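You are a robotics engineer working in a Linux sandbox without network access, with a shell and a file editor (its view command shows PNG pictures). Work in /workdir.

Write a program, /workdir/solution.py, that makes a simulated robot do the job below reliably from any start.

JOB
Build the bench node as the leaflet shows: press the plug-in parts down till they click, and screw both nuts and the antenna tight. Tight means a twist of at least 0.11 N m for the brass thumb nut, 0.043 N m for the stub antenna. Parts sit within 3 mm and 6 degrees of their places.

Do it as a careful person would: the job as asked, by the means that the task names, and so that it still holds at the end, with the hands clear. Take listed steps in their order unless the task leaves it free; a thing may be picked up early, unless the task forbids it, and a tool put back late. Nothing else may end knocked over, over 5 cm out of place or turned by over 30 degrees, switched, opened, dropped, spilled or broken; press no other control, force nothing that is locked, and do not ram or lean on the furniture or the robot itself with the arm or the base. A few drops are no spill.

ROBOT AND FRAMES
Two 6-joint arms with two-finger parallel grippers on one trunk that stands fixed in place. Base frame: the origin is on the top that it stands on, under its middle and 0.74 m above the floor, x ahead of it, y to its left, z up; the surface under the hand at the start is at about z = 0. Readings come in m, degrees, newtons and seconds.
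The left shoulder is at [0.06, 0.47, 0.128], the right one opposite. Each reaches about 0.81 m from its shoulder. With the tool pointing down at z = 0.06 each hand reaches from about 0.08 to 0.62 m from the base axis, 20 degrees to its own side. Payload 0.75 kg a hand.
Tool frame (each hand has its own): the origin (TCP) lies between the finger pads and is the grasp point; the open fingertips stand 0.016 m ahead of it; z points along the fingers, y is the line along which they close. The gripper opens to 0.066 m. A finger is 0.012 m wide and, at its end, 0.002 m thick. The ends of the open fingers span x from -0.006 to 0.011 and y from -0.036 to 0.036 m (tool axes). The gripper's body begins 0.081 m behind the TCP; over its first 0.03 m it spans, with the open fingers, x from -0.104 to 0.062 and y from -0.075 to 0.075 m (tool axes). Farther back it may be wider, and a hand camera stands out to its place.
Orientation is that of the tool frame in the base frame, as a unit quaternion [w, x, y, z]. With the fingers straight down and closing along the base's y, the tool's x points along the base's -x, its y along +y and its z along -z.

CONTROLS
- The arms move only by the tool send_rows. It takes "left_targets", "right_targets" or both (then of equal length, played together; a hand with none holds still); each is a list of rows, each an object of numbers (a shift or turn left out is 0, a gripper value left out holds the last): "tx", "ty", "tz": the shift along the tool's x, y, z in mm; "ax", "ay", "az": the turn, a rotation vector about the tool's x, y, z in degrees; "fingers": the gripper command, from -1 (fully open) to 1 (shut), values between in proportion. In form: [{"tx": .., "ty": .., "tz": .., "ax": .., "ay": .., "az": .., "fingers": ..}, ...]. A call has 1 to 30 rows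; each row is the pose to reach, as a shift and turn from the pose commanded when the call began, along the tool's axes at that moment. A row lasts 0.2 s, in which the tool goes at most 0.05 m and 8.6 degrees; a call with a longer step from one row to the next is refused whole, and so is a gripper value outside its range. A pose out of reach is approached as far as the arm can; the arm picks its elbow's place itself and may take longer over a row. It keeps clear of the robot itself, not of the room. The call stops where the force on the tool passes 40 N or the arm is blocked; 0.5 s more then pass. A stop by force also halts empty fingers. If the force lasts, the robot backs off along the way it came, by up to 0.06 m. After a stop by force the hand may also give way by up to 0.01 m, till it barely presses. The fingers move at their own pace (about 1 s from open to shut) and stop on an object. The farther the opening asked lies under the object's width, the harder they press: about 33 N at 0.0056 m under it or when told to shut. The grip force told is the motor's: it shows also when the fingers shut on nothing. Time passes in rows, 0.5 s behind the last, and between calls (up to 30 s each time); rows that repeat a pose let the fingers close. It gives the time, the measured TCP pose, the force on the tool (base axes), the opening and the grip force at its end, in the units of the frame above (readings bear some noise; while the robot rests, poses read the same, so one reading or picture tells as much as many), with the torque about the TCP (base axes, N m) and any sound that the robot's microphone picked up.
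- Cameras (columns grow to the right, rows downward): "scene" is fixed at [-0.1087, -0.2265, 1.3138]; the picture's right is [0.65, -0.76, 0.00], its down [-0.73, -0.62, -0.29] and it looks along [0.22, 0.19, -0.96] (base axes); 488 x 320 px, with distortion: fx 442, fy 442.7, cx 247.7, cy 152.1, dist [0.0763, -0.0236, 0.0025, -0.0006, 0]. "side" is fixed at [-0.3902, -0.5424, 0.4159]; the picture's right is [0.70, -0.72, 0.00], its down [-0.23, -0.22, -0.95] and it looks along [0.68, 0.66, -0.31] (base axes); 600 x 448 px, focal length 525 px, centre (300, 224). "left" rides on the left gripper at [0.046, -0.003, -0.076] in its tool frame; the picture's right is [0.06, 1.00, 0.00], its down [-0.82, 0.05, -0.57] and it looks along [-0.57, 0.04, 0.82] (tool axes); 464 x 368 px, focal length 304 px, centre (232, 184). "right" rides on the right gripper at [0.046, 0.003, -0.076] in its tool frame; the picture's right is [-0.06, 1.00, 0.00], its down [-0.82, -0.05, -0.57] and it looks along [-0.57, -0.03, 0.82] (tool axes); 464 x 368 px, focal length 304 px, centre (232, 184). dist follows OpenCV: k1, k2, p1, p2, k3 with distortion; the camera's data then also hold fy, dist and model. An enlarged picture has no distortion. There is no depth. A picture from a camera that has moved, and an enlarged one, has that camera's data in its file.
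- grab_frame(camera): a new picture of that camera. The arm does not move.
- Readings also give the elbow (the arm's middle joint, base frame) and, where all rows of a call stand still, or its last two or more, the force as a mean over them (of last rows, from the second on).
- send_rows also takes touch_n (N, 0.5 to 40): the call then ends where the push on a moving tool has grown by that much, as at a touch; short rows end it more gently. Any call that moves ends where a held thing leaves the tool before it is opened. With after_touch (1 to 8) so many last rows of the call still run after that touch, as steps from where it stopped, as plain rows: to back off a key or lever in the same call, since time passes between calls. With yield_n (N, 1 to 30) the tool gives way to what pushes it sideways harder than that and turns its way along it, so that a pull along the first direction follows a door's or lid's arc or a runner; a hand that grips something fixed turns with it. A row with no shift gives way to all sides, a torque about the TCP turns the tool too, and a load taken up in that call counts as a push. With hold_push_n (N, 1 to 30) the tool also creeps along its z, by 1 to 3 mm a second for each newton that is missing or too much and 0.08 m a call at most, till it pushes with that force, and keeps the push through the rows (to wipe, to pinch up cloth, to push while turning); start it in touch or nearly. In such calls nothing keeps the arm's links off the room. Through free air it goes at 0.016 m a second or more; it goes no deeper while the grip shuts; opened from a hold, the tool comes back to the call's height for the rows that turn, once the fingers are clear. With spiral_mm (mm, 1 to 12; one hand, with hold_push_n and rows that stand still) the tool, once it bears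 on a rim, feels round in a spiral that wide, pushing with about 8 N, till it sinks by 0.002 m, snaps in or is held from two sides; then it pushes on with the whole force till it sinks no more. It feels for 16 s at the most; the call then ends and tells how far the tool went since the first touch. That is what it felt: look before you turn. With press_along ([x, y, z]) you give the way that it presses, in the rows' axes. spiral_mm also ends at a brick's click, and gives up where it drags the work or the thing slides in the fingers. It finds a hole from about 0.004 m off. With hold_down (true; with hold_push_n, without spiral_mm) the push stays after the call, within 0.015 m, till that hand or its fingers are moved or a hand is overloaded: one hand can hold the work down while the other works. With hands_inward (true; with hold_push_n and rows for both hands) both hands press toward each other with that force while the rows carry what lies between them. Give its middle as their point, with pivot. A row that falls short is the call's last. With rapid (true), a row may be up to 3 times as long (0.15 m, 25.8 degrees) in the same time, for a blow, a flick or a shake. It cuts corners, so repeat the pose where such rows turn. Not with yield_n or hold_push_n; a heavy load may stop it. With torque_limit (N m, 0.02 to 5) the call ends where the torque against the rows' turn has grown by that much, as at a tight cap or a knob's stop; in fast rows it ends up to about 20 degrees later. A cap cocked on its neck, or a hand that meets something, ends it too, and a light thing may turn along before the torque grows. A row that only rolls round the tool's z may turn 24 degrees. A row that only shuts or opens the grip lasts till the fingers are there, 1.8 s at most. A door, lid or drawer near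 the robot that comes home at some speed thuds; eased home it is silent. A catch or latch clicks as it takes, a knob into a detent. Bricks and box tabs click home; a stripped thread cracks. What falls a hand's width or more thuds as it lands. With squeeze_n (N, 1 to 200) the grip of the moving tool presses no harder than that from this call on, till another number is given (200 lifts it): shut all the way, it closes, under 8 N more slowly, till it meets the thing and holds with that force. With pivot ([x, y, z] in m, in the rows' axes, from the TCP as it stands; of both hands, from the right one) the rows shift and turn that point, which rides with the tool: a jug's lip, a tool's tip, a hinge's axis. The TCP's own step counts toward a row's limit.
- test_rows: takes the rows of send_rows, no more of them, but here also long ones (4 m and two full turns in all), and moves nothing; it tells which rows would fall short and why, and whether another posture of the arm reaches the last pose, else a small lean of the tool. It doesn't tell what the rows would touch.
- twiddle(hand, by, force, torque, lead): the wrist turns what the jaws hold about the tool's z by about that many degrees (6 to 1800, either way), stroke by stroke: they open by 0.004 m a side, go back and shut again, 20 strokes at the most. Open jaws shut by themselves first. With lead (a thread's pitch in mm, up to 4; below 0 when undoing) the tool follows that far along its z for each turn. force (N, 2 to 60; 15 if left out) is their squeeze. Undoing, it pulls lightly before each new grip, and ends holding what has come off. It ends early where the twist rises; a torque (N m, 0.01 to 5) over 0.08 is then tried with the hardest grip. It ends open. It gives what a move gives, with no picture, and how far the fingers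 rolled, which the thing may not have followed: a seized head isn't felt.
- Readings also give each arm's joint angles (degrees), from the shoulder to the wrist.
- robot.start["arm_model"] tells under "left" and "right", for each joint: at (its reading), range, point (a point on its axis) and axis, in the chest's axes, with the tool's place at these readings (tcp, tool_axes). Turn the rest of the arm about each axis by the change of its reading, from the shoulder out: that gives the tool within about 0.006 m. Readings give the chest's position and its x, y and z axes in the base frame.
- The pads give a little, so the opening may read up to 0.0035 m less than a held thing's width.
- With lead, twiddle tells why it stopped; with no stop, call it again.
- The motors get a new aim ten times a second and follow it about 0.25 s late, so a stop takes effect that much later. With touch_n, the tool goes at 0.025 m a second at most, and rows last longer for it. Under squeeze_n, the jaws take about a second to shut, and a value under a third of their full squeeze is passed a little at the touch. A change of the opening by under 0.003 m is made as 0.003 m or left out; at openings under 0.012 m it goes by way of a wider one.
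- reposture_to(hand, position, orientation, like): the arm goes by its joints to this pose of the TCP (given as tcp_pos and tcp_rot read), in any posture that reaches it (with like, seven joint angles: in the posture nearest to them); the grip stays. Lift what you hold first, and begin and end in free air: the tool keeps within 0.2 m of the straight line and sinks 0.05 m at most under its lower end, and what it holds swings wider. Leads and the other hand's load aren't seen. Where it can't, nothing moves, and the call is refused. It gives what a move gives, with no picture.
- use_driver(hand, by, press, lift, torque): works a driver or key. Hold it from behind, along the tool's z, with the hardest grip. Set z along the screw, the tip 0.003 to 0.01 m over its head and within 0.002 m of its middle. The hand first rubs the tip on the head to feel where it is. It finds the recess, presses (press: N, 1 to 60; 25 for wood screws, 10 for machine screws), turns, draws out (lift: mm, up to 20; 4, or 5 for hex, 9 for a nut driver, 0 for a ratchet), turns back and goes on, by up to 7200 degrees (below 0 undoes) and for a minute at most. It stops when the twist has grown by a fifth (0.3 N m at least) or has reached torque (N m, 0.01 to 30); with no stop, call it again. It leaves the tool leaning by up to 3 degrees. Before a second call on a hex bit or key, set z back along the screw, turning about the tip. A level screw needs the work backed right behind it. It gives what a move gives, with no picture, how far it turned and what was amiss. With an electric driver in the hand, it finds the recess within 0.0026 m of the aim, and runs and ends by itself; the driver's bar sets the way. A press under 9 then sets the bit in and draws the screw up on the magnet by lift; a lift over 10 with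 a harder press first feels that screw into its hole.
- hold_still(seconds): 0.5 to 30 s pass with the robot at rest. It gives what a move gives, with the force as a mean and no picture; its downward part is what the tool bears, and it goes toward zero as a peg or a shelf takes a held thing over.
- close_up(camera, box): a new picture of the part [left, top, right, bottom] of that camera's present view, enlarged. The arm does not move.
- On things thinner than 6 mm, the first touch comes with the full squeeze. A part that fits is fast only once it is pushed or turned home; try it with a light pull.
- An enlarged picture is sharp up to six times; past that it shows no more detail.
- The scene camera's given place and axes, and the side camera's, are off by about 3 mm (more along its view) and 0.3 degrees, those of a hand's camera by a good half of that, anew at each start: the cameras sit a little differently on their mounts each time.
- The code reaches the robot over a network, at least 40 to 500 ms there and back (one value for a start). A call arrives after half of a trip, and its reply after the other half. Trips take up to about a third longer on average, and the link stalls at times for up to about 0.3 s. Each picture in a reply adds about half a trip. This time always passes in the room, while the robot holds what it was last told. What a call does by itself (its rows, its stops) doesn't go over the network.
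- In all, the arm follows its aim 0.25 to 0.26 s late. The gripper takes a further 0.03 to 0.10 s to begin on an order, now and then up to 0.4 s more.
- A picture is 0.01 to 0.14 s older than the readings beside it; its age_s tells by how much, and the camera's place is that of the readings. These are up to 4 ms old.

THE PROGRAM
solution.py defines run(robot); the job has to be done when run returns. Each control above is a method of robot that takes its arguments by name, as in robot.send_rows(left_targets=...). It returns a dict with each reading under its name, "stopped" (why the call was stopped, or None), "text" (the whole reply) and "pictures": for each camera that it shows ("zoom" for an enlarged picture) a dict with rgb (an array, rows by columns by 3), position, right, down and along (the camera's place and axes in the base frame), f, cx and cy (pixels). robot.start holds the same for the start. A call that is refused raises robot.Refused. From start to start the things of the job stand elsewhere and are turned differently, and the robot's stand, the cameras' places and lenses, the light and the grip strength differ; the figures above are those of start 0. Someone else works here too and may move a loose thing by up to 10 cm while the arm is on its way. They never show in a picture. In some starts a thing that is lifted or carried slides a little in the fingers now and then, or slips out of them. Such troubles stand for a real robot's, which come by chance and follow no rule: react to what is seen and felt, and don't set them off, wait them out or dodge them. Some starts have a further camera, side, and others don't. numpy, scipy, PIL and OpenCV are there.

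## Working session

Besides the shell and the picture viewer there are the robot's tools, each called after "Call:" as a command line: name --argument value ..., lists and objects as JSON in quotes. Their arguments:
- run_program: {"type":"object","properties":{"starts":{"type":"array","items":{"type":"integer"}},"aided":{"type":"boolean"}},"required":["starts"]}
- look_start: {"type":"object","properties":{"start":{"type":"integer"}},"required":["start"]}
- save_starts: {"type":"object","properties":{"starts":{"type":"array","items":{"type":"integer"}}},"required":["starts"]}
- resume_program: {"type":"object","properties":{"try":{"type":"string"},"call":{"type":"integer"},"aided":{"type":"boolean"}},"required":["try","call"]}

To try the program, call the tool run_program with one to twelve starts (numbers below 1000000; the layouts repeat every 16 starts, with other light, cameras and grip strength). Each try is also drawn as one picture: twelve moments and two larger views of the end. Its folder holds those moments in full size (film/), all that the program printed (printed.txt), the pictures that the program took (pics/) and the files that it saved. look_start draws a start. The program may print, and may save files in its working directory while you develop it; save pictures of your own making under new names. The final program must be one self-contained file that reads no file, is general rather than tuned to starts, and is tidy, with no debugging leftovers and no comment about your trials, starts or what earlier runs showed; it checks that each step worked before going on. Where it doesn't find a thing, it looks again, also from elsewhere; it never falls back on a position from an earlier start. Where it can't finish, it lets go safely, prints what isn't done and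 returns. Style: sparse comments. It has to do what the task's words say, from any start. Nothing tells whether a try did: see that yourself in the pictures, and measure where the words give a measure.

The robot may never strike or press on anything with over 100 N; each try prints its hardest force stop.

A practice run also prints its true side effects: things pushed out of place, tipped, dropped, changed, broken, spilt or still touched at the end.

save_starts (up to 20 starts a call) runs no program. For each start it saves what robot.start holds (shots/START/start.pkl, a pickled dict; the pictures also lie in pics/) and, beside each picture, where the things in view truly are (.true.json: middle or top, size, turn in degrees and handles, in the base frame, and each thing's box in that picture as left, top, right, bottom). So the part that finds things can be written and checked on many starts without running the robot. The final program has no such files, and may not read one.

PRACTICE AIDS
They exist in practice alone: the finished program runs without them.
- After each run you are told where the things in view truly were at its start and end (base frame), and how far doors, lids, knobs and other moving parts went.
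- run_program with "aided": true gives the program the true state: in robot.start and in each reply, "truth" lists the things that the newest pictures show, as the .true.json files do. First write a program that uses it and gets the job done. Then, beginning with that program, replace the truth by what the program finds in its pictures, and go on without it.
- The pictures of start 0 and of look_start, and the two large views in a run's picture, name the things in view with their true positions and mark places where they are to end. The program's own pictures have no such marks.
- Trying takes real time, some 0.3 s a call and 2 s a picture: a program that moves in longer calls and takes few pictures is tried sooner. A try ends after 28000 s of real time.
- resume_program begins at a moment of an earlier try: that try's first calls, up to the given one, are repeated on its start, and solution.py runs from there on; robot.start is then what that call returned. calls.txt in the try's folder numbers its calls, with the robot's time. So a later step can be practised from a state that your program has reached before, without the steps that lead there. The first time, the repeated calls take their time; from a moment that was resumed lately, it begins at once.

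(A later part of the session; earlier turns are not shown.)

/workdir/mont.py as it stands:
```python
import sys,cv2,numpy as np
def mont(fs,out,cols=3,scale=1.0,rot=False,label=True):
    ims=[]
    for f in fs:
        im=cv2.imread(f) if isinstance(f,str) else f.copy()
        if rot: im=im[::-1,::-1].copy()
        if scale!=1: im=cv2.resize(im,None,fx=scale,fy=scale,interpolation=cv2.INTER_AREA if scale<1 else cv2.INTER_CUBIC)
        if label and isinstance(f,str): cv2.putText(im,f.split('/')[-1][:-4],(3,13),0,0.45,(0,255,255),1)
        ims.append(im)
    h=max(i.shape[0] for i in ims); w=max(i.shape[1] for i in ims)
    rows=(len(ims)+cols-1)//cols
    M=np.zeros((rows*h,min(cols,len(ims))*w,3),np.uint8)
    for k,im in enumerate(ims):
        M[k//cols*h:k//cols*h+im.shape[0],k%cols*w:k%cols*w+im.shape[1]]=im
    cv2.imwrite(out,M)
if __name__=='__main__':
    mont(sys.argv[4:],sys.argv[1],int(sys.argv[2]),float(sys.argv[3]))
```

```bash
cd /workdir; sed -n '/===== cooler/,/GAVE UP cooler/p' runs/029_start40/log.txt | cut -c1-200 | head -90; ls runs/029_start40 runs/029_start40/dbg | head -80
```

```text
[134 290s c45] ===== cooler
[136 293s c45] #28 inspect cooler sup 0.84 len 303 d [-0.2  -1.84 -2.38] [  0.24   0.22 179.75]
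[136 293s c46] plan cooler right final True cost 0.89 2.15 lean 30.19 w 20
[138 299s c46] #29 check cooler sup 0.90 len 280 d [-0.67 -0.23  0.17] [ 0.13 -0.27  0.02]
[140 302s c47] #30 check cooler sup 0.82 len 303 d [ 0.13 -0.04 -0.13] [ 0.39 -0.26  0.12]
[141 304s c47]    poise 0 [-0.88  0.72] 3.88 0.68
[142 306s c47]    poise 1 [-0.5  -1.59] 3.89 0.25
[143 308s c47]    poise 2 [0.65 1.27] 0.18 0.48
[144 309s c47]    poise 3 [0.92 0.13] 1.92 0.45
[145 311s c47]    poise 4 [0.18 0.21] 2.05 0.50
[146 313s c47] pick miss [-0.01  0.19  0.05] force [-2.1 -5.9 -0.4]
[147 314s c47] gripped cooler 18.90 20 32.20 force [-1.5  -5.08  0.64] moved [-1.    0.19 -0.04]
[149 317s c47] #31 hold cooler sup 0.79 len 288 d [-0.06  0.02 -0.29] [-0.23 -0.47 -0.16]
[151 324s c47] BUTTER cooler [ 227.28 -104.93   78.04]
[151 324s c47] TROUBLE butter
[156 332s c48] #32 inspect cooler sup 0.91 len 284 d [-0.98  3.77 14.3 ] [  0.1   -0.49 -93.48]
[156 332s c48] FOUND cooler True [ 226.37 -101.58   22.3 ] [0.   0.01 1.  ] TRUTH [(array([ 227., -103.,   76.]), 86.0, 1, 150), (array([ 227., -103.,   23.]), 86.0, 0, 156), (array([ 191., -700.,   4
[156 332s c49] nudge right [-0.77  0.64  0.  ] 15.00
[164 353s c51] #33 inspect cooler sup 0.86 len 360 d [  0.01 -13.72   0.28] [   2.89   -0.13 -176.55]
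[166 359s c53] #34 inspect cooler sup 0.78 len 396 d [ -2.36 -14.36  -3.9 ] [   0.04   -3.57 -176.57]
[166 359s c53] FOUND cooler True [191.84 -88.94  18.4 ] [-0.04  0.    1.  ] TRUTH [(array([ 227., -103.,   23.]), 86.0, 0, 159), (array([195., -89.,  23.]), 89.0, 0, 166), (array([ 191., -700.,   48.]
[166 359s c53] plan cooler right final True cost 0.00 0.09 lean 2.10 w 28
[168 365s c53] #35 check cooler sup 0.87 len 367 d [2.15 0.66 3.91] [ 1.69 -1.67  0.08]
[170 368s c54] #36 check cooler sup 0.87 len 378 d [ 0.25 -0.17  0.21] [ 0.28 -0.46  0.06]
[171 370s c54]    poise 0 [1.26 1.63] 10.10 1.43
[172 372s c54]    poise 1 [1.33 1.6 ] 10.27 0.61
[173 374s c54]    poise 2 [0.91 0.95] 10.09 0.91
[174 377s c54]    poise 3 [0.82 0.96] 9.88 0.77
[175 379s c54]    poise 4 [0.47 0.37] 9.94 1.16
[176 380s c54]   reply send_rows stopped in row 3 (right hand): the force on the tool passed its limit at 43 N (the readings are from after the stop); the commanded pose is now the measured one
[176 380s c54] TROUBLE stopped in row 3 (right hand): the force on the tool passed its limit at 43 N (the readings are from after the stop); the commanded pose is now the measured one
[180 386s c56] #37 inspect cooler sup 0.81 len 379 d [ 0.4  -1.09 -0.13] [-0.42  1.3  -0.14]
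[182 391s c57] #38 inspect cooler sup 0.90 len 297 d [ 0.96 -0.73 -0.56] [ 1.26  1.51 -0.36]
[183 397s c58] sweep right 98.00 115.00
[188 401s c58] sweep right 17.00 17.00
[192 401s c65] sighted cooler 1.00 [ 183.99 -116.01   13.38]
[194 413s c66] #39 inspect cooler sup 0.81 len 379 d [ 0.35 -5.49 -0.32] [ -2.62   0.97 179.94]
[194 413s c66] sighted cooler 0.96 [ 183.44 -116.79   14.08]
[196 418s c69] #40 inspect cooler sup 0.70 len 193 d [-10.65 -28.05  -8.84] [-66.85  74.69 -74.45]
[196 418s c69] sighted cooler 0.90 [197.22 -80.68   8.08]
[198 424s c71] #41 inspect cooler sup 0.87 len 388 d [-0.47 -0.66 -1.38] [ 0.94  3.13 -0.13]
[198 424s c71] FOUND cooler True [193.77 -89.12  21.15] [0.01 0.02 1.  ] TRUTH [(array([ 227., -103.,   23.]), 86.0, 0, 159), (array([196., -90.,  23.]), 89.0, 0, 198), (array([ 191., -700.,   48.]), 
[198 424s c71] plan cooler right final True cost 0.00 0.09 lean 1.52 w 28
[201 437s c72] #42 check cooler sup 0.87 len 365 d [ 0.97 -0.51  1.36] [-0.58 -0.02  0.14]
[203 440s c72] #43 check cooler sup 0.85 len 353 d [ 0.03 -0.2  -0.05] [-0.35 -0.08  0.17]
[204 442s c72]    poise 0 [1.1 1.2] 10.39 1.06
[205 444s c72]    poise 1 [0.62 0.04] 10.80 0.47
[206 447s c72]    poise 2 [ 0.43 -0.15] 10.80 0.68
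[207 449s c72]    poise 3 [ 0.24 -0.03] 10.73 0.57
[208 451s c72]    poise 4 [ 0.24 -0.14] 10.78 0.65
[209 453s c72]   reply send_rows stopped in row 7 (right hand): the force on the tool passed its limit at 40 N (the readings are from after the stop); the commanded pose is now the measured one
[209 453s c72] TROUBLE stopped in row 7 (right hand): the force on the tool passed its limit at 40 N (the readings are from after the stop); the commanded pose is now the measured one
[213 460s c74] #44 inspect cooler sup 0.89 len 369 d [ 0.41  0.48 -0.22] [-0.8  -0.58  0.26]
[215 465s c76] #45 inspect cooler sup 0.94 len 246 d [0.56 0.12 0.85] [  -1.81   -0.34 -179.8 ]
[215 465s c76] FOUND cooler True [195.33 -89.7   23.31] [0. 0. 1.] TRUTH [(array([ 227., -103.,   23.]), 86.0, 0, 159), (array([196., -90.,  23.]), 89.0, 0, 215), (array([ 191., -700.,   48.]), -90.0,
[215 465s c76] plan cooler right final True cost 0.54 0.81 lean 15.11 w 20
[218 478s c76] #46 check cooler sup 0.92 len 233 d [-0.04  0.65 -1.16] [ 0.07 -0.47  0.06]
[220 481s c77] #47 check cooler sup 0.92 len 230 d [ 0.02 -0.17  0.04] [-0.02 -0.3   0.08]
[221 483s c77]    poise 0 [-1.25  0.95] 4.11 0.49
[222 485s c77]    poise 1 [ 0.47 -0.22] 4.05 0.43
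[223 487s c77] pick miss [ 0.54 -1.08 -0.7 ] force [-1.2 -3.1 -0.1]
[224 493s c77] gripped cooler 23.50 20 31.80 force [-3.6  -6.75  1.22] moved [ 2.98 -2.13 -0.52]
[224 493s c77] TROUBLE the fingers missed the cooler
[228 500s c79] #48 inspect cooler sup 0.83 len 368 d [-0.6   0.25 -0.33] [  2.48   0.63 179.22]
[230 505s c80] #49 inspect cooler sup 0.83 len 369 d [-0.29  0.51  0.68] [-0.16  0.4  -0.51]
[230 505s c80] FOUND cooler True [195.02 -88.72  22.87] [0.   0.01 1.  ] TRUTH [(array([ 227., -103.,   23.]), 86.0, 0, 159), (array([196., -90.,  23.]), 89.0, 0, 230), (array([ 191., -700.,   48.]), 
[230 505s c80] plan cooler right final True cost 0.03 0.28 lean 7.73 w 20
[232 513s c81] #50 check cooler sup 0.91 len 291 d [-0.14 -0.61 -0.79] [0.76 0.11 0.18]
[234 516s c81] #51 check cooler sup 0.95 len 242 d [ 0.25  0.41 -0.18] [ 0.02 -0.01  0.08]
[235 518s c81]    poise 0 [0.65 0.25] 3.97 0.70
[238 524s c81] pick miss [-0.06  1.16  0.23] force [ 0.4 -0.3  1.1]
[239 530s c81] gripped cooler 23.50 20 32.20 force [-2.33 -1.5   3.59] moved [1.81 1.09 0.21]
[239 530s c81] TROUBLE the fingers missed the cooler
[243 536s c83] #52 inspect cooler sup 0.92 len 311 d [ 0.36  0.22 -0.13] [  0.93  -1.83 177.38]
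[245 541s c85] #53 inspect cooler sup 0.85 len 359 d [0.13 0.56 0.12] [-0.67  0.5  -2.86]
[245 541s c85] FOUND cooler True [195.26 -88.36  22.01] [ 0. -0.  1.] TRUTH [(array([ 227., -103.,   23.]), 86.0, 0, 159), (array([197., -89.,  23.]), 86.0, 0, 245), (array([ 191., -700.,   48.]), -90
[245 541s c86] plan cooler right final False cost 0.26 1.69 lean 22.69 w 28
[247 547s c86] #54 check cooler sup 0.93 len 308 d [0.4  0.04 0.47] [0.29 0.16 0.02]
[249 550s c86] #55 check cooler sup 0.92 len 305 d [ 0.04 -0.38  0.17] [-0.24 -0.09  0.03]
[250 552s c86]    poise 0 [-3.93  2.13] 11.32 1.22
[251 554s c86]    poise 1 [-2.87  1.24] 11.43 0.76
[252 556s c86]    poise 2 [-2.78  1.27] 11.39 0.74
[253 558s c86]   reply send_rows stopped in row 6 (right hand): the force on the tool passed its limit at 41 N (the readings are from after the stop); the commanded pose is now the measured one
[253 558s c86] TROUBLE stopped in row 6 (right hand): the force on the tool passed its limit at 41 N (the readings are from after the stop); the commanded pose is now the measured one
[257 565s c88] #56 inspect cooler sup 0.86 len 316 d [ 0.02  0.5  -1.31] [ 0.63 -0.46 -0.3 ]
[259 570s c90] #57 inspect cooler sup 0.87 len 399 d [-0.34  0.04  0.3 ] [ 0.31 -0.04 -0.51]
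[259 570s c90] FOUND cooler True [195.37 -88.67  22.95] [-0. -0.  1.] TRUTH [(array([ 227., -103.,   23.]), 86.0, 0, 159), (array([197., -90.,  23.]), 86.0, 0, 259), (array([ 191., -700.,   48.]), -90
[259 570s c91] plan cooler right final False cost 0.26 1.70 lean 22.74 w 28
[261 579s c91] #58 check cooler sup 0.86 len 365 d [ 0.2  -0.04 -0.71] [0.09 0.58 0.11]
[263 582s c92] #59 check cooler sup 0.84 len 349 d [ 0.02 -0.17  0.04] [-0.11 -0.04  0.02]
runs/029_start40:
calls.txt
dbg
film
film.png
log.txt
nodes
pics
printed.txt
solution.py
state_0.pkl
state_1.pkl
state_10.pkl
state_11.pkl
state_2.pkl
state_3.pkl
state_4.pkl
state_5.pkl
state_6.pkl
state_7.pkl
state_8.pkl
state_9.pkl
trace.txt

runs/029_start40/dbg:
001_spot.jpg
002_spot.jpg
003_cal.jpg
004_cal.jpg
005_cal.jpg
006_cal.jpg
007_cal.jpg
008_cal.jpg
009_cal.jpg
010_cal.jpg
011_cal.jpg
012_cal.jpg
013_cal.jpg
014_cal.jpg
015_ground.jpg
016_inspect.jpg
017_inspect.jpg
018_check.jpg
019_check.jpg
020_check.jpg
021_check.jpg
022_hold.jpg
023_hold.jpg
024_hold.jpg
025_hold.jpg
026_check.jpg
027_height.jpg
028_inspect.jpg
029_check.jpg
030_check.jpg
031_hold.jpg
032_inspect.jpg
033_inspect.jpg
034_inspect.jpg
035_check.jpg
036_check.jpg
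037_inspect.jpg
038_inspect.jpg
039_inspect.jpg
040_inspect.jpg
041_inspect.jpg
042_check.jpg
043_check.jpg
044_inspect.jpg
045_inspect.jpg
046_check.jpg
047_check.jpg
048_inspect.jpg
049_inspect.jpg
050_check.jpg
051_check.jpg
052_inspect.jpg
053_inspect.jpg
054_check.jpg
055_check.jpg
```

```bash
cd /workdir; D=runs/029_start40/dbg; python3 mont.py /tmp/m.jpg 3 1.0 $D/028* $D/032* $D/033* $D/035* $D/036* $D/047*; cat build.py; ls dev
```

```text
import glob,sys
src=''.join(open(f).read() for f in sorted(glob.glob('/workdir/src/*.py')))
if sys.argv[1:]==['final']:
    src=''.join(l for l in src.splitlines(True) if not l.rstrip().endswith('#D')).rstrip()+'\n'
else:
    opts=dict(a.split('=') for a in sys.argv[1:] if '=' in a)
    src+=f"RESUME={opts['resume'].split(':') if 'resume' in opts else None}\nLAST={opts.get('last',12)}\nSKIP=[{opts.get('skip','')}]\nSWEEP={opts.get('sweep',0)}\nCAP={opts.get('cap',2900)}\nBUTTER={opts.get('p',0)}\n"
    src+=''.join(open(f'/workdir/dev/{n}.py').read()+'\n' for n in ['debug']+[a for a in sys.argv[1:] if '=' not in a])
open('/workdir/solution.py','w').write(src)
aided.py
base0.py
bundle.py
butter.py
collect.py
data.py
debug.py
dims.py
dry.py
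dry2.py
e1.py
e2.py
e3.py
ed.py
fing.py
init_poses.py
keepout.pkl
kin0.py
kinid.py
load.py
main.py
mklayouts.py
nodebench.py
pano.py
params.json
pm.py
poses.pkl
reco.py
rectify.py
stiff.py
x1.py
x10.py
x1a.py
x2.py
x2a.py
x3.py
x4.py
x5.py
x6.py
x7.py
x8.py
x9.py
```

View /tmp/m.jpg

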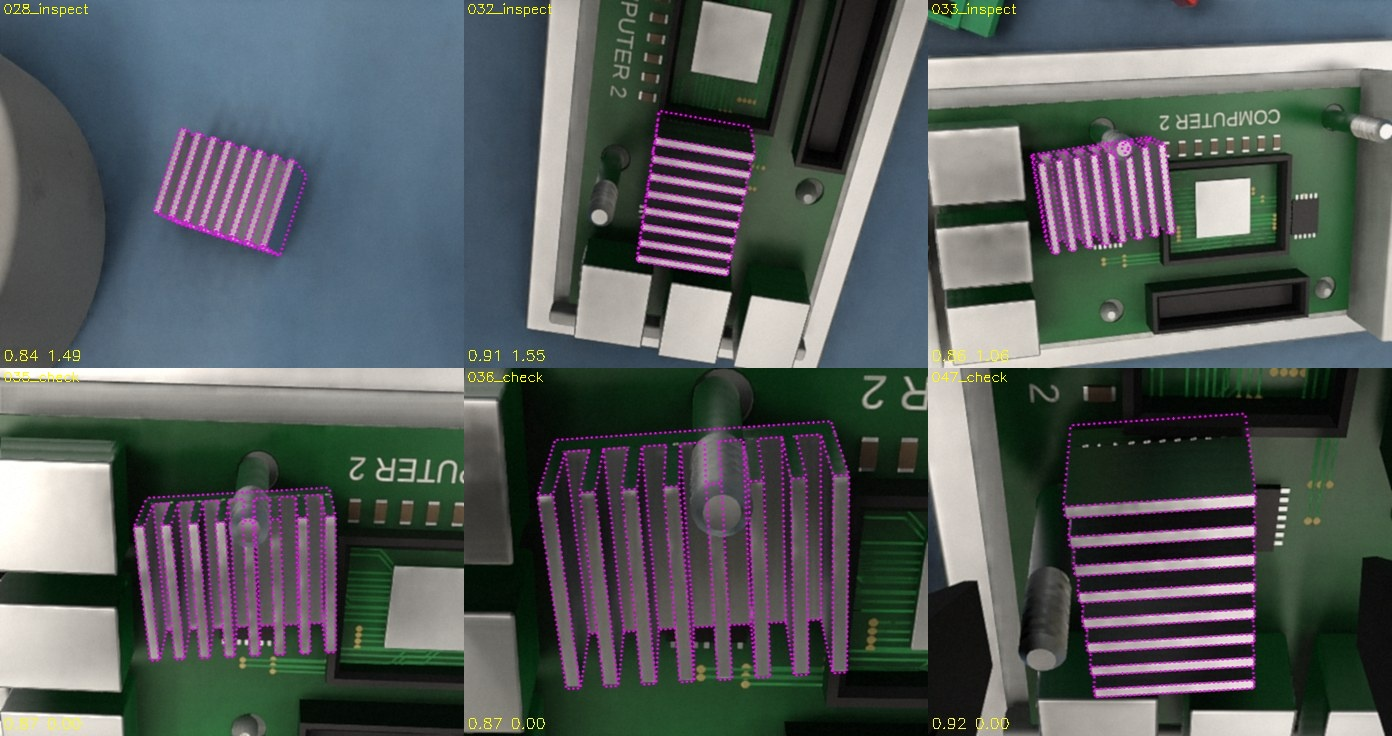

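```bash
cd /workdir; sed -n '/\[436 774s/,/\[604 1056s/p' runs/029_start35/log.txt | grep -v "   poise" | cut -c1-200 | head -90
```

```text
[436 774s c66] #103 inspect controller board sup 0.79 len 1409 d [0.17 0.68 1.5 ] [ 0.37  1.13 -0.39]
[436 774s c66] FOUND controller board True [127.64  -4.76   9.5 ] [0.02 0.36 0.93] TRUTH [(array([122.,  -2.,  15.]), 126.0, 19, 427), (array([122.,  -4.,   8.]), 126.0, 21, 436)]
[436 774s c66] plan controller board right final True cost 0.38 0.01 lean 21.26 w 25
[438 778s c66] #104 check node sup 0.78 len 1496 d [ 2.78 -0.55  0.11] [-0.02  0.48 -1.77]
[440 781s c67] #105 check node sup 0.77 len 1467 d [ 0.14 -0.16  0.08] [-0.15 -0.03  0.02]
[443 789s c67] #106 check controller board sup 0.85 len 1238 d [ 0.08 -0.13 -1.66] [-0.18 -1.15  0.25]
[445 792s c68] #107 check controller board sup 0.87 len 1197 d [-0.23 -0.09 -0.06] [-0.02  0.05  0.05]
[450 801s c68] pick miss [-0.05 -0.53 -0.06] force [-0.2 -0.8  3.1]
[451 802s c68] gripped controller board 23.80 25 30.10 force [-0.13 -1.17  4.81] moved [ 1.06 -0.21 -0.47]
[453 805s c68] #108 hold controller board sup 0.82 len 964 d [-0.1  -0.11 -0.3 ] [0.2  0.13 0.27]
[456 813s c68] #109 hold controller board sup 0.75 len 958 d [ 0.05 -0.    0.06] [ 0.11 -0.03  0.03]
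[458 815s c68] #110 hold controller board sup 0.75 len 959 d [ 0.02  0.02 -0.02] [ 0.01  0.03 -0.01]
[464 826s c68] hover [0. 0.] [-0.68  0.26  1.23] [ 0.35 -0.08 -0.15] [-0.2 -1.7  0.1]
[465 828s c68] dip [ 0.36 -0.91 -4.08] [-0.4 -0.6  0.5]
[466 828s c68] #111 hold controller board sup 0.74 len 959 d [-0.07 -0.02  0.09] [ 0.12 -0.05 -0.05]
[466 828s c68] dipped [ 0.44 -0.93 -4.14] [-0.4 -0.6  0.5]
[467 830s c68] lowered [ 0.28 -1.44  0.56] [ 0.2 -0.1  2.7]
[468 832s c68] push 10 [ 0.37 -1.44  0.43] [ 0.29  0.44 10.24]
[469 834s c68] push 20 [ 0.49 -1.31 -0.32] [-0.09  3.58 22.2 ]
[471 837s c68] push 28 [ 0.61 -1.33 -0.54] [ 0.82  5.57 26.  ]
[476 844s c69] #112 check node sup 0.89 len 240 d [-0.29  3.48 -0.01] [-0.   -0.    0.03]
[477 844s c69] #113 height controller board sup 0.60 len 1157 d [ 1.21 -0.72  0.13] [ 1.58 -2.78  0.16]
[477 844s c69] TROUBLE the controller board is not on its seat
[479 848s c73] #114 inspect controller board sup 0.70 len 1424 d [-0.2  -3.67 -2.24] [ 0.95 -1.38 -0.04]
[479 848s c73] FOUND controller board True [ 202.32 -183.73   30.32] [-0.02  0.    1.  ] TRUTH [(array([ 197., -183.,   37.]), -92.0, 2, 466), (array([ 197., -183.,   32.]), -92.0, 0, 479)]
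[479 848s c73] plan controller board right final True cost 0.03 0.00 lean 0.92 w 25
[481 858s c73] #115 check node sup 0.72 len 875 d [-0.05  0.44  0.82] [-0.11 -0.98 -0.26]
[483 860s c74] #116 check node sup 0.69 len 942 d [-0.   -0.28  0.9 ] [-0.4   0.29  0.02]
[485 863s c74] #117 check controller board sup 0.88 len 709 d [-0.15  0.19 -0.29] [-0.04  0.56  0.  ]
[487 865s c75] #118 check controller board sup 0.84 len 683 d [-0.19 -0.09  0.18] [-0.15  0.23  0.07]
[496 881s c75] pick miss [ 0.97 -1.05 -1.6 ] force [-0.4 -1.7 11.1]
[497 882s c75] gripped controller board 23.80 25 30.70 force [ 0.56 -0.47  8.14] moved [-0.39 -0.92 -1.86]
[499 885s c75] #119 hold controller board sup 0.81 len 603 d [ 0.04 -0.03 -0.23] [-0.44  0.17  0.46]
[501 887s c75] #120 hold controller board sup 0.81 len 602 d [0.01 0.02 0.01] [-0.07 -0.02 -0.  ]
[503 889s c75] #121 hold controller board sup 0.81 len 602 d [ 0.01 -0.01 -0.01] [-0.02  0.   -0.01]
[505 893s c75] hover [0. 0.] [-0.92  0.49  3.59] [ 0.62 -0.16 -0.32] [ 1.5  3.3 -0.3]
[506 895s c75] dip [ 0.33  0.22 -1.71] [-0.5 -0.5  0.9]
[507 897s c75] dip [ 0.66  0.15 -2.15] [-0.1 -0.2  3.4]
[508 898s c75] dip [ 0.67  0.08 -2.75] [0.2 0.4 4.2]
[509 898s c75] #122 hold controller board sup 0.81 len 601 d [-0.08  0.02  0.18] [-0.33 -0.74 -0.08]
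[509 898s c75] dipped [ 0.67  0.05 -2.59] [0.2 0.4 4.2]
[510 900s c75] lowered [0.58 0.08 5.94] [-0.2 -3.6 11.7]
[511 902s c75] push 10 [0.59 0.07 5.87] [ 1.11  2.55 11.1 ]
[512 904s c75] push 20 [ 0.75 -0.01  5.82] [ 2.59  4.78 22.64]
[514 908s c75] push 28 [0.94 0.25 5.78] [ 2.82  4.77 25.8 ]
[519 914s c75] #123 check node sup 0.44 len 234 d [-3.51 -3.43 -0.  ] [0.   0.   0.89]
[520 914s c76] #124 height controller board sup 0.45 len 694 d [ 0.98  1.03 -0.69] [2.75 0.02 0.98]
[520 914s c76] TROUBLE the controller board is not on its seat
[522 918s c80] #125 inspect controller board sup 0.78 len 1448 d [ 2.44 -3.44  4.19] [0.23 7.6  1.06]
[522 918s c80] FOUND controller board True [ 204.8  -183.27   38.47] [ 0.01 -0.14  0.99] TRUTH [(array([ 197., -180.,   40.]), -93.0, 2, 515), (array([ 199., -182.,   36.]), -91.0, 10, 522)]
[522 918s c80] plan controller board right final True cost 0.03 0.03 lean 8.13 w 25
[525 931s c81] #126 check node sup 0.70 len 1369 d [-0.77  0.12 -2.43] [ 0.49 -0.46  0.18]
[527 933s c81] #127 check node sup 0.71 len 1023 d [0.25 0.29 0.46] [ 0.29  0.23 -0.15]
[529 936s c82] #128 check controller board sup 0.79 len 1184 d [-0.4  -0.58 -0.32] [-0.6   2.46 -0.19]
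[531 938s c82] #129 check controller board sup 0.78 len 1197 d [-0.25  0.2   0.07] [0.1  0.44 0.05]
[533 942s c82] pick miss [1.59 0.61 0.64] force [-0.5 -0.9  0.9]
[534 943s c82] gripped controller board 23.80 25 29.70 force [0.72 0.21 2.85] moved [1.35 0.72 0.7 ]
[536 946s c82] #130 hold controller board sup 0.73 len 955 d [0.13 0.33 0.14] [-0.88  0.35  0.45]
[538 948s c82] #131 hold controller board sup 0.75 len 953 d [ 0.01  0.06 -0.05] [-0.31 -0.03 -0.05]
[540 950s c82] #132 hold controller board sup 0.75 len 953 d [ 0.02  0.02 -0.04] [-0.09  0.06 -0.02]
[543 955s c82] hover [0. 0.] [-0.84  0.22  3.22] [ 0.55 -0.1  -0.16] [-1.2 -2.3 -0.4]
[544 957s c82] dip [-0.56 -0.02 -0.74] [-1.9 -4.5  2.7]
[545 959s c82] dip [-0.85 -0.01 -1.33] [-0.2 -0.6  6.8]
[546 961s c82] dip [-1.1   0.27 -1.26] [-1.1 -4.9  6.2]
[547 961s c82] #133 hold controller board sup 0.74 len 953 d [ 0.   -0.07 -0.37] [ 0.78 -0.09 -0.15]
[547 961s c82] dipped [-1.07  0.22 -0.61] [-1.1 -4.9  6.2]
[552 970s c82] hover [0.25 0.  ] [-0.74  0.85  4.41] [ 0.92 -0.33 -0.15] [-0.8 -0.5 -3.1]
[553 972s c82] dip [-0.13  1.05  0.16] [-0.1 -1.2  0.1]
[554 974s c82] dip [-0.17  1.49 -0.78] [-2.8 -4.1  5.4]
[555 976s c82] dip [-0.26  1.52 -1.02] [-1.3 -2.5  4.8]
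[556 976s c82] #134 hold controller board sup 0.73 len 956 d [-0.04 -0.12 -0.22] [ 0.97 -0.13 -0.02]
[556 976s c82] dipped [-0.23  1.46 -0.46] [-1.3 -2.5  4.8]
[558 980s c82] hover [0.25 0.  ] [-0.88  0.23  4.21] [ 0.6  -0.19 -0.08] [ 1.1  2.3 -2.1]
[559 982s c82] dip [ 0.2  -0.29 -0.61] [-0.3 -2.3  2. ]
[560 984s c82] dip [ 0.2  -0.32 -1.11] [-1.1 -2.3  7.5]
[561 986s c82] dip [ 0.25 -0.27 -1.12] [0.2 0.3 9.1]
[562 986s c82] #135 hold controller board sup 0.75 len 964 d [ 0.03 -0.08 -0.2 ] [0.78 0.11 0.03]
[562 986s c82] dipped [ 0.2  -0.28 -0.6 ] [0.2 0.3 9.1]
[571 1002s c83] hover [0.25 0.  ] [-0.88  0.42  3.6 ] [ 0.3  -0.34 -0.08] [-0.7 -2.7 -1. ]
[572 1004s c83] dip [-0.54 -0.34 -0.39] [-1.1 -0.8  0.3]
[573 1006s c83] dip [-0.65 -0.29 -0.75] [-1.8 -4.   5.7]
[574 1007s c83] dip [-1.48 -0.18 -0.8 ] [-1.3 -2.7  6.9]
[575 1007s c83] #136 hold controller board sup 0.75 len 967 d [-0.04 -0.03 -0.03] [ 0.26 -0.1  -0.02]
[575 1007s c83] dipped [-1.43 -0.2  -0.7 ] [-1.3 -2.7  6.9]
[578 1013s c83] hover [0.5 0. ] [-0.48  0.54  3.7 ] [ 0.37 -0.07 -0.28] [ 2.   2.9 -1.1]
[579 1015s c83] dip [ 1.41  0.02 -0.69] [-2.3 -1.5  2.3]
[580 1017s c83] dip [ 1.35  0.17 -0.84] [-1.4 -0.8  7.2]
[581 1019s c83] dip [ 1.39  0.3  -0.87] [-0.7 -2.2  9.6]
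[582 1019s c83] #137 hold controller board sup 0.76 len 968 d [ 0.   -0.01 -0.02] [ 0.06 -0.03  0.03]
[582 1019s c83] dipped [ 1.37  0.31 -0.83] [-0.7 -2.2  9.6]
```

```bash
cd /workdir; D=runs/029_start35/dbg; python3 mont.py /tmp/m.jpg 3 1.0 $D/112* $D/113* $D/114* $D/116* $D/123* $D/124* $D/125* $D/126* $D/127*; python3 - <<'E'
import re
for l in open('runs/029_start35/log.txt'):
    pass
E
cat src/e_vision.py | sed -n 1,340p
```

```text
# ---------------------------------------------------------------- pictures

def tone(rgb):
    return np.log(rgb + np.float32(30))


def hue(toned):
    """Two colour differences and the brightness."""
    return np.stack([toned[..., 0] - toned[..., 1], toned[..., 2] - toned[..., 1], toned.mean(-1)], -1)


def grown(mask, by):
    return cv2.dilate(mask, np.ones((2 * by + 1,) * 2))


def bluest(rgb):
    """The colour of the bluest broad area, which in a wide view is the bench."""
    few = np.float32(rgb[::4, ::4]).reshape(-1, 3)
    few = few[few.mean(1) > 0.6 * np.percentile(few.mean(1), 60)]
    blue = tone(few) @ (-1, 0, 1)
    return np.median(few[blue >= np.percentile(blue, 75)], axis=0)


class View:
    """A picture without distortion, balanced so that the bench has its own colour."""

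    def __init__(self, picture, T, bench, blockers=()):
        self.T, self.blockers = T, list(blockers)
        self.f, self.centre = picture["f"], np.array([picture["cx"], picture["cy"]]) - 0.5
        rgb = np.asarray(picture["rgb"], np.float32)
        self.rgb = np.clip(rgb, 0, 255).astype(np.uint8)  #D
        self.size, few = np.array(rgb.shape[1::-1]), rgb[::4, ::4].reshape(-1, 3)
        for width in (0.12, 0.09, 0.07):
            off = hue(tone(few)) - hue(tone(np.asarray(bench, np.float32)))
            near = (norm(off[:, :2], axis=1) < width) & (np.abs(off[:, 2]) < 0.35)
            if near.mean() > 0.12:
                bench = np.median(few[near], axis=0)
        self.bench, self.image = bench, tone(rgb * (COLOUR[0] / bench).astype(np.float32))

    def project(self, points):
        q = apply(inv(self.T), points)
        return q[..., :2] / np.maximum(q[..., 2:], 1) * self.f + self.centre

    def rays(self, pixels):
        u = (np.asarray(pixels, float) - self.centre) / self.f
        return np.concatenate([u, np.ones_like(u[..., :1])], -1) @ self.T[:3, :3].T

    def onto(self, pixels, z):
        rays = self.rays(pixels)
        return self.T[:3, 3] + rays * ((z - self.T[2, 3]) / rays[..., 2:])

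    def inside(self, pixels, margin=0):
        return ((pixels >= margin) & (pixels <= self.size - 1 - margin)).all(-1)

    def pixel(self, point):
        return max(apply(inv(self.T), point)[2], 10) / self.f

    def cover(self, solids, scale, counts=lambda solid: 1):
        """1 where one of the solids that count lies uppermost in the picture."""
        mask = np.zeros(np.round(self.size[::-1] * scale).astype(int), np.float32)
        for solid in sorted(solids, key=lambda s: s.corners[:, 2].max()):
            if apply(inv(self.T), solid.corners)[:, 2].min() > 1:
                polygon = cv2.convexHull(np.round(self.project(solid.corners) * scale).astype(np.int32))
                cv2.fillConvexPoly(mask, polygon, float(counts(solid)))
        return mask

    def free(self, scale=1.0):
        """1 where the fingers don't hide the scene."""
        return 1 - grown(self.cover(self.blockers, scale), 2)

    def paints(self):
        """The likeness to each paint, at half the size."""
        half = cv2.resize(self.image, None, fx=0.5, fy=0.5, interpolation=cv2.INTER_AREA)
        return likeness(cv2.GaussianBlur(half, (0, 0), 0.7)).astype(np.float16)

    def edges(self, solids, T, others=(), spacing=5.0):
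        """The outline of solids at T that lies in the picture; others may hide it."""
        pixel = self.pixel(apply(T, corners(solids).mean(0)))
        others = moved(self.blockers + list(others), inv(T))
        points, across, *rest = outline(solids, apply(inv(T), self.T[:3, 3]), pixel, others, spacing)
        at = self.project(apply(T, points))
        normal = unit(self.project(apply(T, points + 0.1 * across)) - at)
        keep = self.inside(at, 3)
        return [a[keep] for a in (points, at, normal, *rest)]

    def steps(self, at, normal, near, far, reach, count=3):
        """The clearest colour steps within reach across each point: where they lie and how clear they are."""
        stride = max(1.0, round(reach / (2.7 * count)))
        s = np.arange(-np.ceil(reach / stride) - 2, np.ceil(reach / stride) + 3) * stride
        margin = s[-1] + 3 * stride + 3
        low, high = np.maximum(at.min(0) - margin, 0).astype(int), (at.max(0) + margin).astype(int)
        image = cv2.GaussianBlur(self.image[low[1]:high[1], low[0]:high[0]], (0, 0), 0.7 * stride)
        profile, along = 0, normal[:, ::-1] * [-1, 1]
        for k in (-1.5, 0, 1.5):
            u = ((at - low + k * along)[:, None] + s[:, None] * normal[:, None]).astype(np.float32)
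            profile = profile + cv2.remap(image, u[..., 0], u[..., 1], cv2.INTER_LINEAR, None, cv2.BORDER_REPLICATE)
        slope = (profile[:, 2:] - profile[:, :-2]) / 3
        size = norm(slope, axis=2)
        expected = tone(COLOUR[far]) - tone(COLOUR[near])
        trust = (np.minimum(TRUST[near], TRUST[far]) * np.minimum(norm(expected, axis=1) / 0.7, 1))[:, None]
        size *= 1 - trust * np.clip(0.55 - (unit(slope) * unit(expected)[:, None]).sum(2), 0, 0.85)
        a, b, c = size[:, :-2], size[:, 1:-1], size[:, 2:]
        peaks = np.where((b > a) & (b >= c), b, 0)
        best = np.argsort(-peaks, axis=1)[:, :count]
        fine = s[2:-2] + stride * np.clip(0.5 * (a - c) / np.minimum(a - 2 * b + c, -1e-6), -0.5, 0.5)
        height = np.take_along_axis(peaks, best, 1)
        clear = height ** 2 / (height ** 2 + 0.11 ** 2) * np.sqrt(height / (height[:, :1] + 1e-6))
        return np.take_along_axis(fine, best, 1), clear


class Fit:
    """A pose, the share of its outline that the pictures bear out, that outline's length and the pose's spread."""

    def __init__(self, T, support=0.0, length=0.0, spread=None):
        self.T, self.support, self.length, self.score = T, support, length, 0.0
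        self.spread = np.eye(6) * 1e4 if spread is None else spread


def fit(views, solids, T, reaches=(10, 5, 3), others=(), loose=(30, 30, 30, 20, 20, 20), axes=None, prior=None):
    """Pull the outline onto the pictures' edges. loose is the doubt about the prior: shifts and turns along axes."""
    prior = T if prior is None else prior
    axes = np.kron(np.eye(2), np.eye(3) if axes is None else axes[:3, :3])
    stiff = axes @ np.diag(1.0 / np.square(np.array(loose, float))) @ axes.T
    result = Fit(T)
    for reach in reaches:
        found = []
        for view in views:
            points, at, normal, weight, near, far = view.edges(solids, T, others, max(4.0, reach * 0.7))
            if len(points):
                found.append((view, points, at, normal, weight, *view.steps(at, normal, near, far, reach)))
        if sum(len(f[1]) for f in found) < 8:
            return Fit(T)
        for width in np.maximum(reach * np.array([0.7, 0.5, 0.35, 0.25]), 0.9):
            H = stiff.copy()
            g = -stiff @ np.r_[T[:3, 3] - prior[:3, 3], rotvec(T[:3, :3] @ prior[:3, :3].T)]
            held = total = length = 0.0
            for view, points, at, normal, weight, offsets, clear in found:
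                P = apply(T, points)
                now = view.project(P)
                miss = offsets - ((now - at) * normal).sum(1)[:, None]
                merit = clear / (1 + (miss / width) ** 2) ** 2
                pick = merit.argmax(1)[:, None]
                miss, merit = np.take_along_axis(miss, pick, 1)[:, 0], np.take_along_axis(merit, pick, 1)[:, 0]
                depth = apply(inv(view.T), P)[:, 2:]
                pull = np.c_[normal * view.f, -(normal * (now - view.centre)).sum(1)] / depth @ view.T[:3, :3].T
                J = np.c_[pull, np.radians(np.cross(P - T[:3, 3], pull))]
                w = weight * merit / (1.5 + (0.15 * view.f / depth[:, 0]) ** 2)
                H += (J.T * w) @ J
                g += (J.T * w) @ miss
                slack = 1.3 + 0.12 * view.f / depth[:, 0]
                held += (weight * np.take_along_axis(clear, pick, 1)[:, 0] * (np.abs(miss) < slack)).sum()
                total += weight.sum()
                length += (weight * depth[:, 0]).sum() / view.f * max(4.0, reach * 0.7)
            step = np.linalg.solve(H, g)
            T = pose(rot(step[3:]) @ T[:3, :3], T[:3, 3] + step[:3])
            result = Fit(T, held / total, length, np.linalg.inv(H))
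    return result


def likeness(toned):
    """For each paint, how well each pixel matches it, from 0 to 1."""
    h = hue(toned)
    maps = []
    for name, colour in zip(PAINTS, COLOUR):
        best = 0
        shades = {"bench": (0.6, 0.8, 1.0, 1.2), "black": (0.4, 1, 1.7), "finger": (0.4, 1.0),
                  "metal": (0.45, 0.65, 0.9, 1.25), "white": (0.6, 0.85, 1.1)}.get(name, (0.45, 0.7, 1.0, 1.3))
        for shade in shades:
            for glare in (0,) if name in ("bench", "finger") else (0, 25):
                off = h - hue(tone(colour * np.float32(shade) + np.float32(glare)))
                width = 0.075 if name == "bench" else 0.09 + 0.13 * norm(hue(tone(colour))[:2])
                best = np.maximum(best, np.exp(-0.5 * ((off[..., 0] ** 2 + off[..., 1] ** 2) / np.float32(width ** 2)
                                                       + (off[..., 2] / 0.2) ** 2)))
        maps.append(best)
    return np.array(maps, np.float32)


class Finder:
    """Slides rendered guesses over a reduced cut of a picture and scores their edges and colours."""

    def __init__(self, view, point, radius, reach, pixel):
        self.view, self.scale = view, min(1.0, view.pixel(point) / pixel)
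        self.reach = int(np.ceil(reach / view.pixel(point) * self.scale))
        half = int(1.5 * radius / view.pixel(point) * self.scale) + self.reach + 4
        self.corner = np.round((view.project(point) + 0.5) * self.scale).astype(int) - half
        small = cv2.resize(view.image, None, fx=self.scale, fy=self.scale, interpolation=cv2.INTER_AREA)
        cut = np.c_[np.eye(2), -self.corner]
        smooth = cv2.GaussianBlur(cv2.warpAffine(small, cut, (2 * half, 2 * half), borderMode=cv2.BORDER_REPLICATE), (0, 0), 0.7)
        gx, gy = (cv2.Sobel(smooth, cv2.CV_32F, *d, scale=0.25) for d in ((1, 0), (0, 1)))
        maps = []
        for a in np.arange(8) * np.pi / 8:
            c, s = np.float32(np.cos(a)), np.float32(np.sin(a))
            edge = np.maximum(norm(c * gx + s * gy, axis=2) - norm(c * gy - s * gx, axis=2), 0)
            edge = edge ** 2 / (edge ** 2 + 0.12 ** 2)
            maps.append(0.5 * (edge + cv2.dilate(edge, np.ones((3, 3)))) - 0.3)
        busy = norm(np.c_[gx, gy], axis=2) ** 2
        maps.append(0.1 - busy / (busy + 0.17 ** 2))
        like = likeness(smooth)
        floor = np.array([0.15 if t > 0.5 else 0.45 for t in TRUST], np.float32)[:, None, None]
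        colour = like * (1 - 0.6 * like[0]) - floor * like[0] - 0.35 * (1 - like) * (TRUST > 0.5)[:, None, None]
        colour[PAINT["hole"]] = 0
        self.maps = (np.concatenate([np.array(maps), colour]) * cv2.warpAffine(view.free(self.scale), cut, (2 * half, 2 * half)))
        self.maps = self.maps.astype(np.float32)

    def template(self, solids, T):
        view, spacing = self.view, 2.5 / self.scale
        eye, pixel = apply(inv(T), view.T[:3, 3]), view.pixel(T[:3, 3])
        points, across, weight, _, _ = outline(solids, eye, pixel, (), spacing)
        at = view.project(apply(T, points))
        normal = view.project(apply(T, points + 0.1 * across)) - at
        bins = np.round(np.arctan2(normal[:, 1], normal[:, 0]) * 8 / np.pi).astype(int) % 8
        low, high = at.min(0), at.max(0)
        step = max(spacing * 0.7, np.sqrt(np.prod(high - low) / 200))
        grid = np.stack(np.meshgrid(*(np.arange(a + step / 2, b + 1, step) for a, b in zip(low, high))), -1).reshape(-1, 2)
        _, paint, _, which = cast(solids, eye, view.rays(grid) @ T[:3, :3])
        grid, paint = grid[which >= 0], paint[which >= 0]
        plain = grid[cKDTree(at).query(grid)[0] > 1.1 * spacing]
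        at = np.round((np.r_[at, plain, grid] + 0.5) * self.scale - 0.5).astype(int) - self.corner
        weight = np.r_[0.55 * weight / weight.sum(), np.full(len(plain) + len(grid), 0.45 / max(len(grid), 1))]
        return np.r_[bins, np.full(len(plain), 8), 9 + paint], at, weight

    def rate(self, solids, T):
        layers, at, weight = self.template(solids, T)
        at = np.clip(at, 0, self.maps.shape[1] - 1)
        return weight @ self.maps[layers, at[:, 1], at[:, 0]]

    def slide(self, solids, T, count):
        """The best places for the guess T within reach and at the same height, with their scores."""
        layers, at, weight = self.template(solids, T)
        at = np.clip(at - self.reach, 0, self.maps.shape[1] - 2 * self.reach - 1)
        windows = np.lib.stride_tricks.sliding_window_view(self.maps, (2 * self.reach + 1,) * 2, (1, 2))
        score = np.tensordot(weight.astype(np.float32), windows[layers, at[:, 1], at[:, 0]], 1)
        peaks = np.argwhere(score >= cv2.dilate(score, np.ones((5, 5))))
        peaks = peaks[np.argsort(-score[tuple(peaks.T)])[:count]]
        middle = apply(T, corners(solids).mean(0))
        places = self.view.onto(self.view.project(middle) + (peaks[:, ::-1] - self.reach) / self.scale, middle[2])
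        return [(score[y, x], shift(*(place - middle)) @ T) for (y, x), place in zip(peaks, places)]


def refine(views, kind, T, doubt, loose, others=(), axes=None, prior=None):
    """Fit a pose that may be off by about doubt (mm). Turns are about the thing's middle."""
    first = np.clip(doubt / min(view.pixel(T[:3, 3]) for view in views), 3.5, 30)
    reaches = np.r_[np.geomspace(first, 3, 2 + int(first > 7) + int(first > 15)), 3]
    centre = shift(*kind.middle)
    result = fit(views, moved(kind.solids, inv(centre)), T @ centre, reaches, others, loose, axes,
                 None if prior is None else prior @ centre)
    result.T = result.T @ inv(centre)
    return result


def search(view, kind, guesses, reach, loose, others=(), tries=3, pixel=None):
    """The best fit among the guesses, each slid within reach; its merit joins colours and edges."""
    pixel = pixel or np.clip(kind.radius / 28, 0.5, 1.8)
    finder = Finder(view, apply(guesses[0], kind.middle), kind.radius, reach, pixel)
    scored = sorted((place for T in guesses for place in finder.slide(kind.solids, T, tries)), key=lambda place: -place[0])
    fits = []
    for score, T in scored[:tries]:
        if not fits or score > scored[0][0] - 0.1:
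            fits.append(refine([view], kind, T, 2.5 * pixel, loose, others))
            fits[-1].score = score
    return max(fits, key=lambda f: f.score + f.support)


def identify(view, kind, guesses, reach, loose):
    """The best fit among coarse guesses of how a thing lies; its score joins colours and edges."""
    pixel, point = max(kind.radius / 17, view.pixel(apply(guesses[0], kind.middle))), apply(guesses[0], kind.middle)
    coarse, fine = (Finder(view, point, kind.radius, reach + extra, size) for extra, size in ((0, pixel), (4, pixel * 0.6)))

    def rated(T, doubt):
        found = refine([view], kind, T, doubt, loose)
        found.score = (fine.rate(kind.solids, found.T) + found.support
                       + 0.2 * np.log(0.01 + found.support * found.length / kind.radius / 8))
        return found

    scored, lies = sorted((coarse.slide(kind.solids, T, 1)[0] for T in guesses), key=lambda place: -place[0]), {}
    for score, T in scored:
        fits = lies.setdefault(tuple(T[2, :3].round(1)), [])
        if score > scored[0][0] - 0.22 and len(fits) < (5 if score > scored[0][0] - 0.06 else 2):
            fits.append(rated(T, 2.2 * pixel))
    best = sorted((max(fits, key=lambda f: f.score) for fits in lies.values() if fits), key=lambda f: -f.score)
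    if best[0].score > 0.7:
        close = Finder(view, apply(best[0].T, kind.middle), 1.2 * kind.radius, 6, pixel * 0.6)
        best += [rated(T, pixel) for found in best[:3] for _, T in close.slide(kind.solids, found.T, 2)]
        T = max(best, key=lambda f: f.score).T
        middle = shift(*apply(T, kind.middle))
        best += [rated(middle @ spin @ inv(middle) @ T, pixel) for spin in spins(4)[1:]]
    return max(best, key=lambda f: f.score)


def hops(view, kind, T, others):
    """Small level shifts and turns of a pose, the best first, that would put more of its outline on edges."""
    points, at, normal, weight, near, far = view.edges(kind.solids, T, others)
    if len(points) < 8:
        return []
    P, pixel = apply(T, points), view.pixel(apply(T, kind.middle))
    offsets, clear = view.steps(at, normal, near, far, 4.5 / pixel, 8)
    middle = P.mean(0)
    spin = np.cross(Z, P - middle)
    arm = np.sqrt(np.square(spin).sum(1).mean())
    J = np.array([((view.project(P + 0.1 * way) - at) * normal).sum(1) * 10 for way in (X, Y, spin / arm)])
    grid = np.stack(np.meshgrid(*(np.arange(-n, n + 1) * 0.3 for n in (14, 14, 5)), indexing="ij"), -1)
    ticks = np.arange(-6, 6, 0.05)
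    profile = (clear[:, None] / (1 + ((ticks[:, None] - offsets[:, None] * pixel) / (0.25 + pixel)) ** 4)).max(2)
    score = profile[np.arange(len(P)), np.clip((grid @ J * pixel + 6) / 0.05, 0, len(ticks) - 1).astype(int)] @ weight
    peaks = (score >= maximum_filter(score, 3)) & (score > 0.85 * score.max())
    return [shift(*middle + (x, y, 0)) @ turn(Z * np.degrees(a / arm)) @ shift(*-middle) @ T
            for x, y, a in grid[peaks][np.argsort(-score[peaks])[:3]] if norm((x, y, a)) > 0.5]


def locate(view, kind, T, doubt, loose, others, prior):
    """Fit a thing whose place is known within doubt. Close edges mislead, so several starts are tried."""
    def best(starts, reach):
        return max((refine([view], kind, start, reach, loose, others, prior=prior) for start in starts),
                   key=lambda f: f.support, default=Fit(T))

    found = best([T], min(doubt, 3))
    if doubt > 3 or found.support < 0.7:
        finder = Finder(view, apply(T, kind.middle), kind.radius, max(doubt, 7), max(0.6, doubt / 15))
        slid = sorted(finder.slide(kind.solids, T, 3), key=lambda place: -place[0])
        found = max(found, best([start for score, start in slid if score > slid[0][0] - 0.06], 1.5), key=lambda f: f.support)
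    for _ in range(3):
        other = best(hops(view, kind, found.T, others), 0.7)
        if other.support < found.support + 0.005:
            break
        found = other
    show(view, kind, found, "check", others, T)  #D
    return found


def stitch(tiles):
    """Join 2 x 2 tiles, each with an exposure of its own."""
    def joined(a, b):
        bright = (a[:, -1].mean(1) > 50) & (b[:, 0].mean(1) > 50)
        gain = np.median((a[bright, -1] + 1) / (b[bright, 0] + 1), axis=0) if bright.sum() > 10 else 1
        return np.hstack([a, b * gain]).swapaxes(0, 1)

    return joined(*(joined(*(np.float32(tile) for tile in row)) for row in tiles))
```

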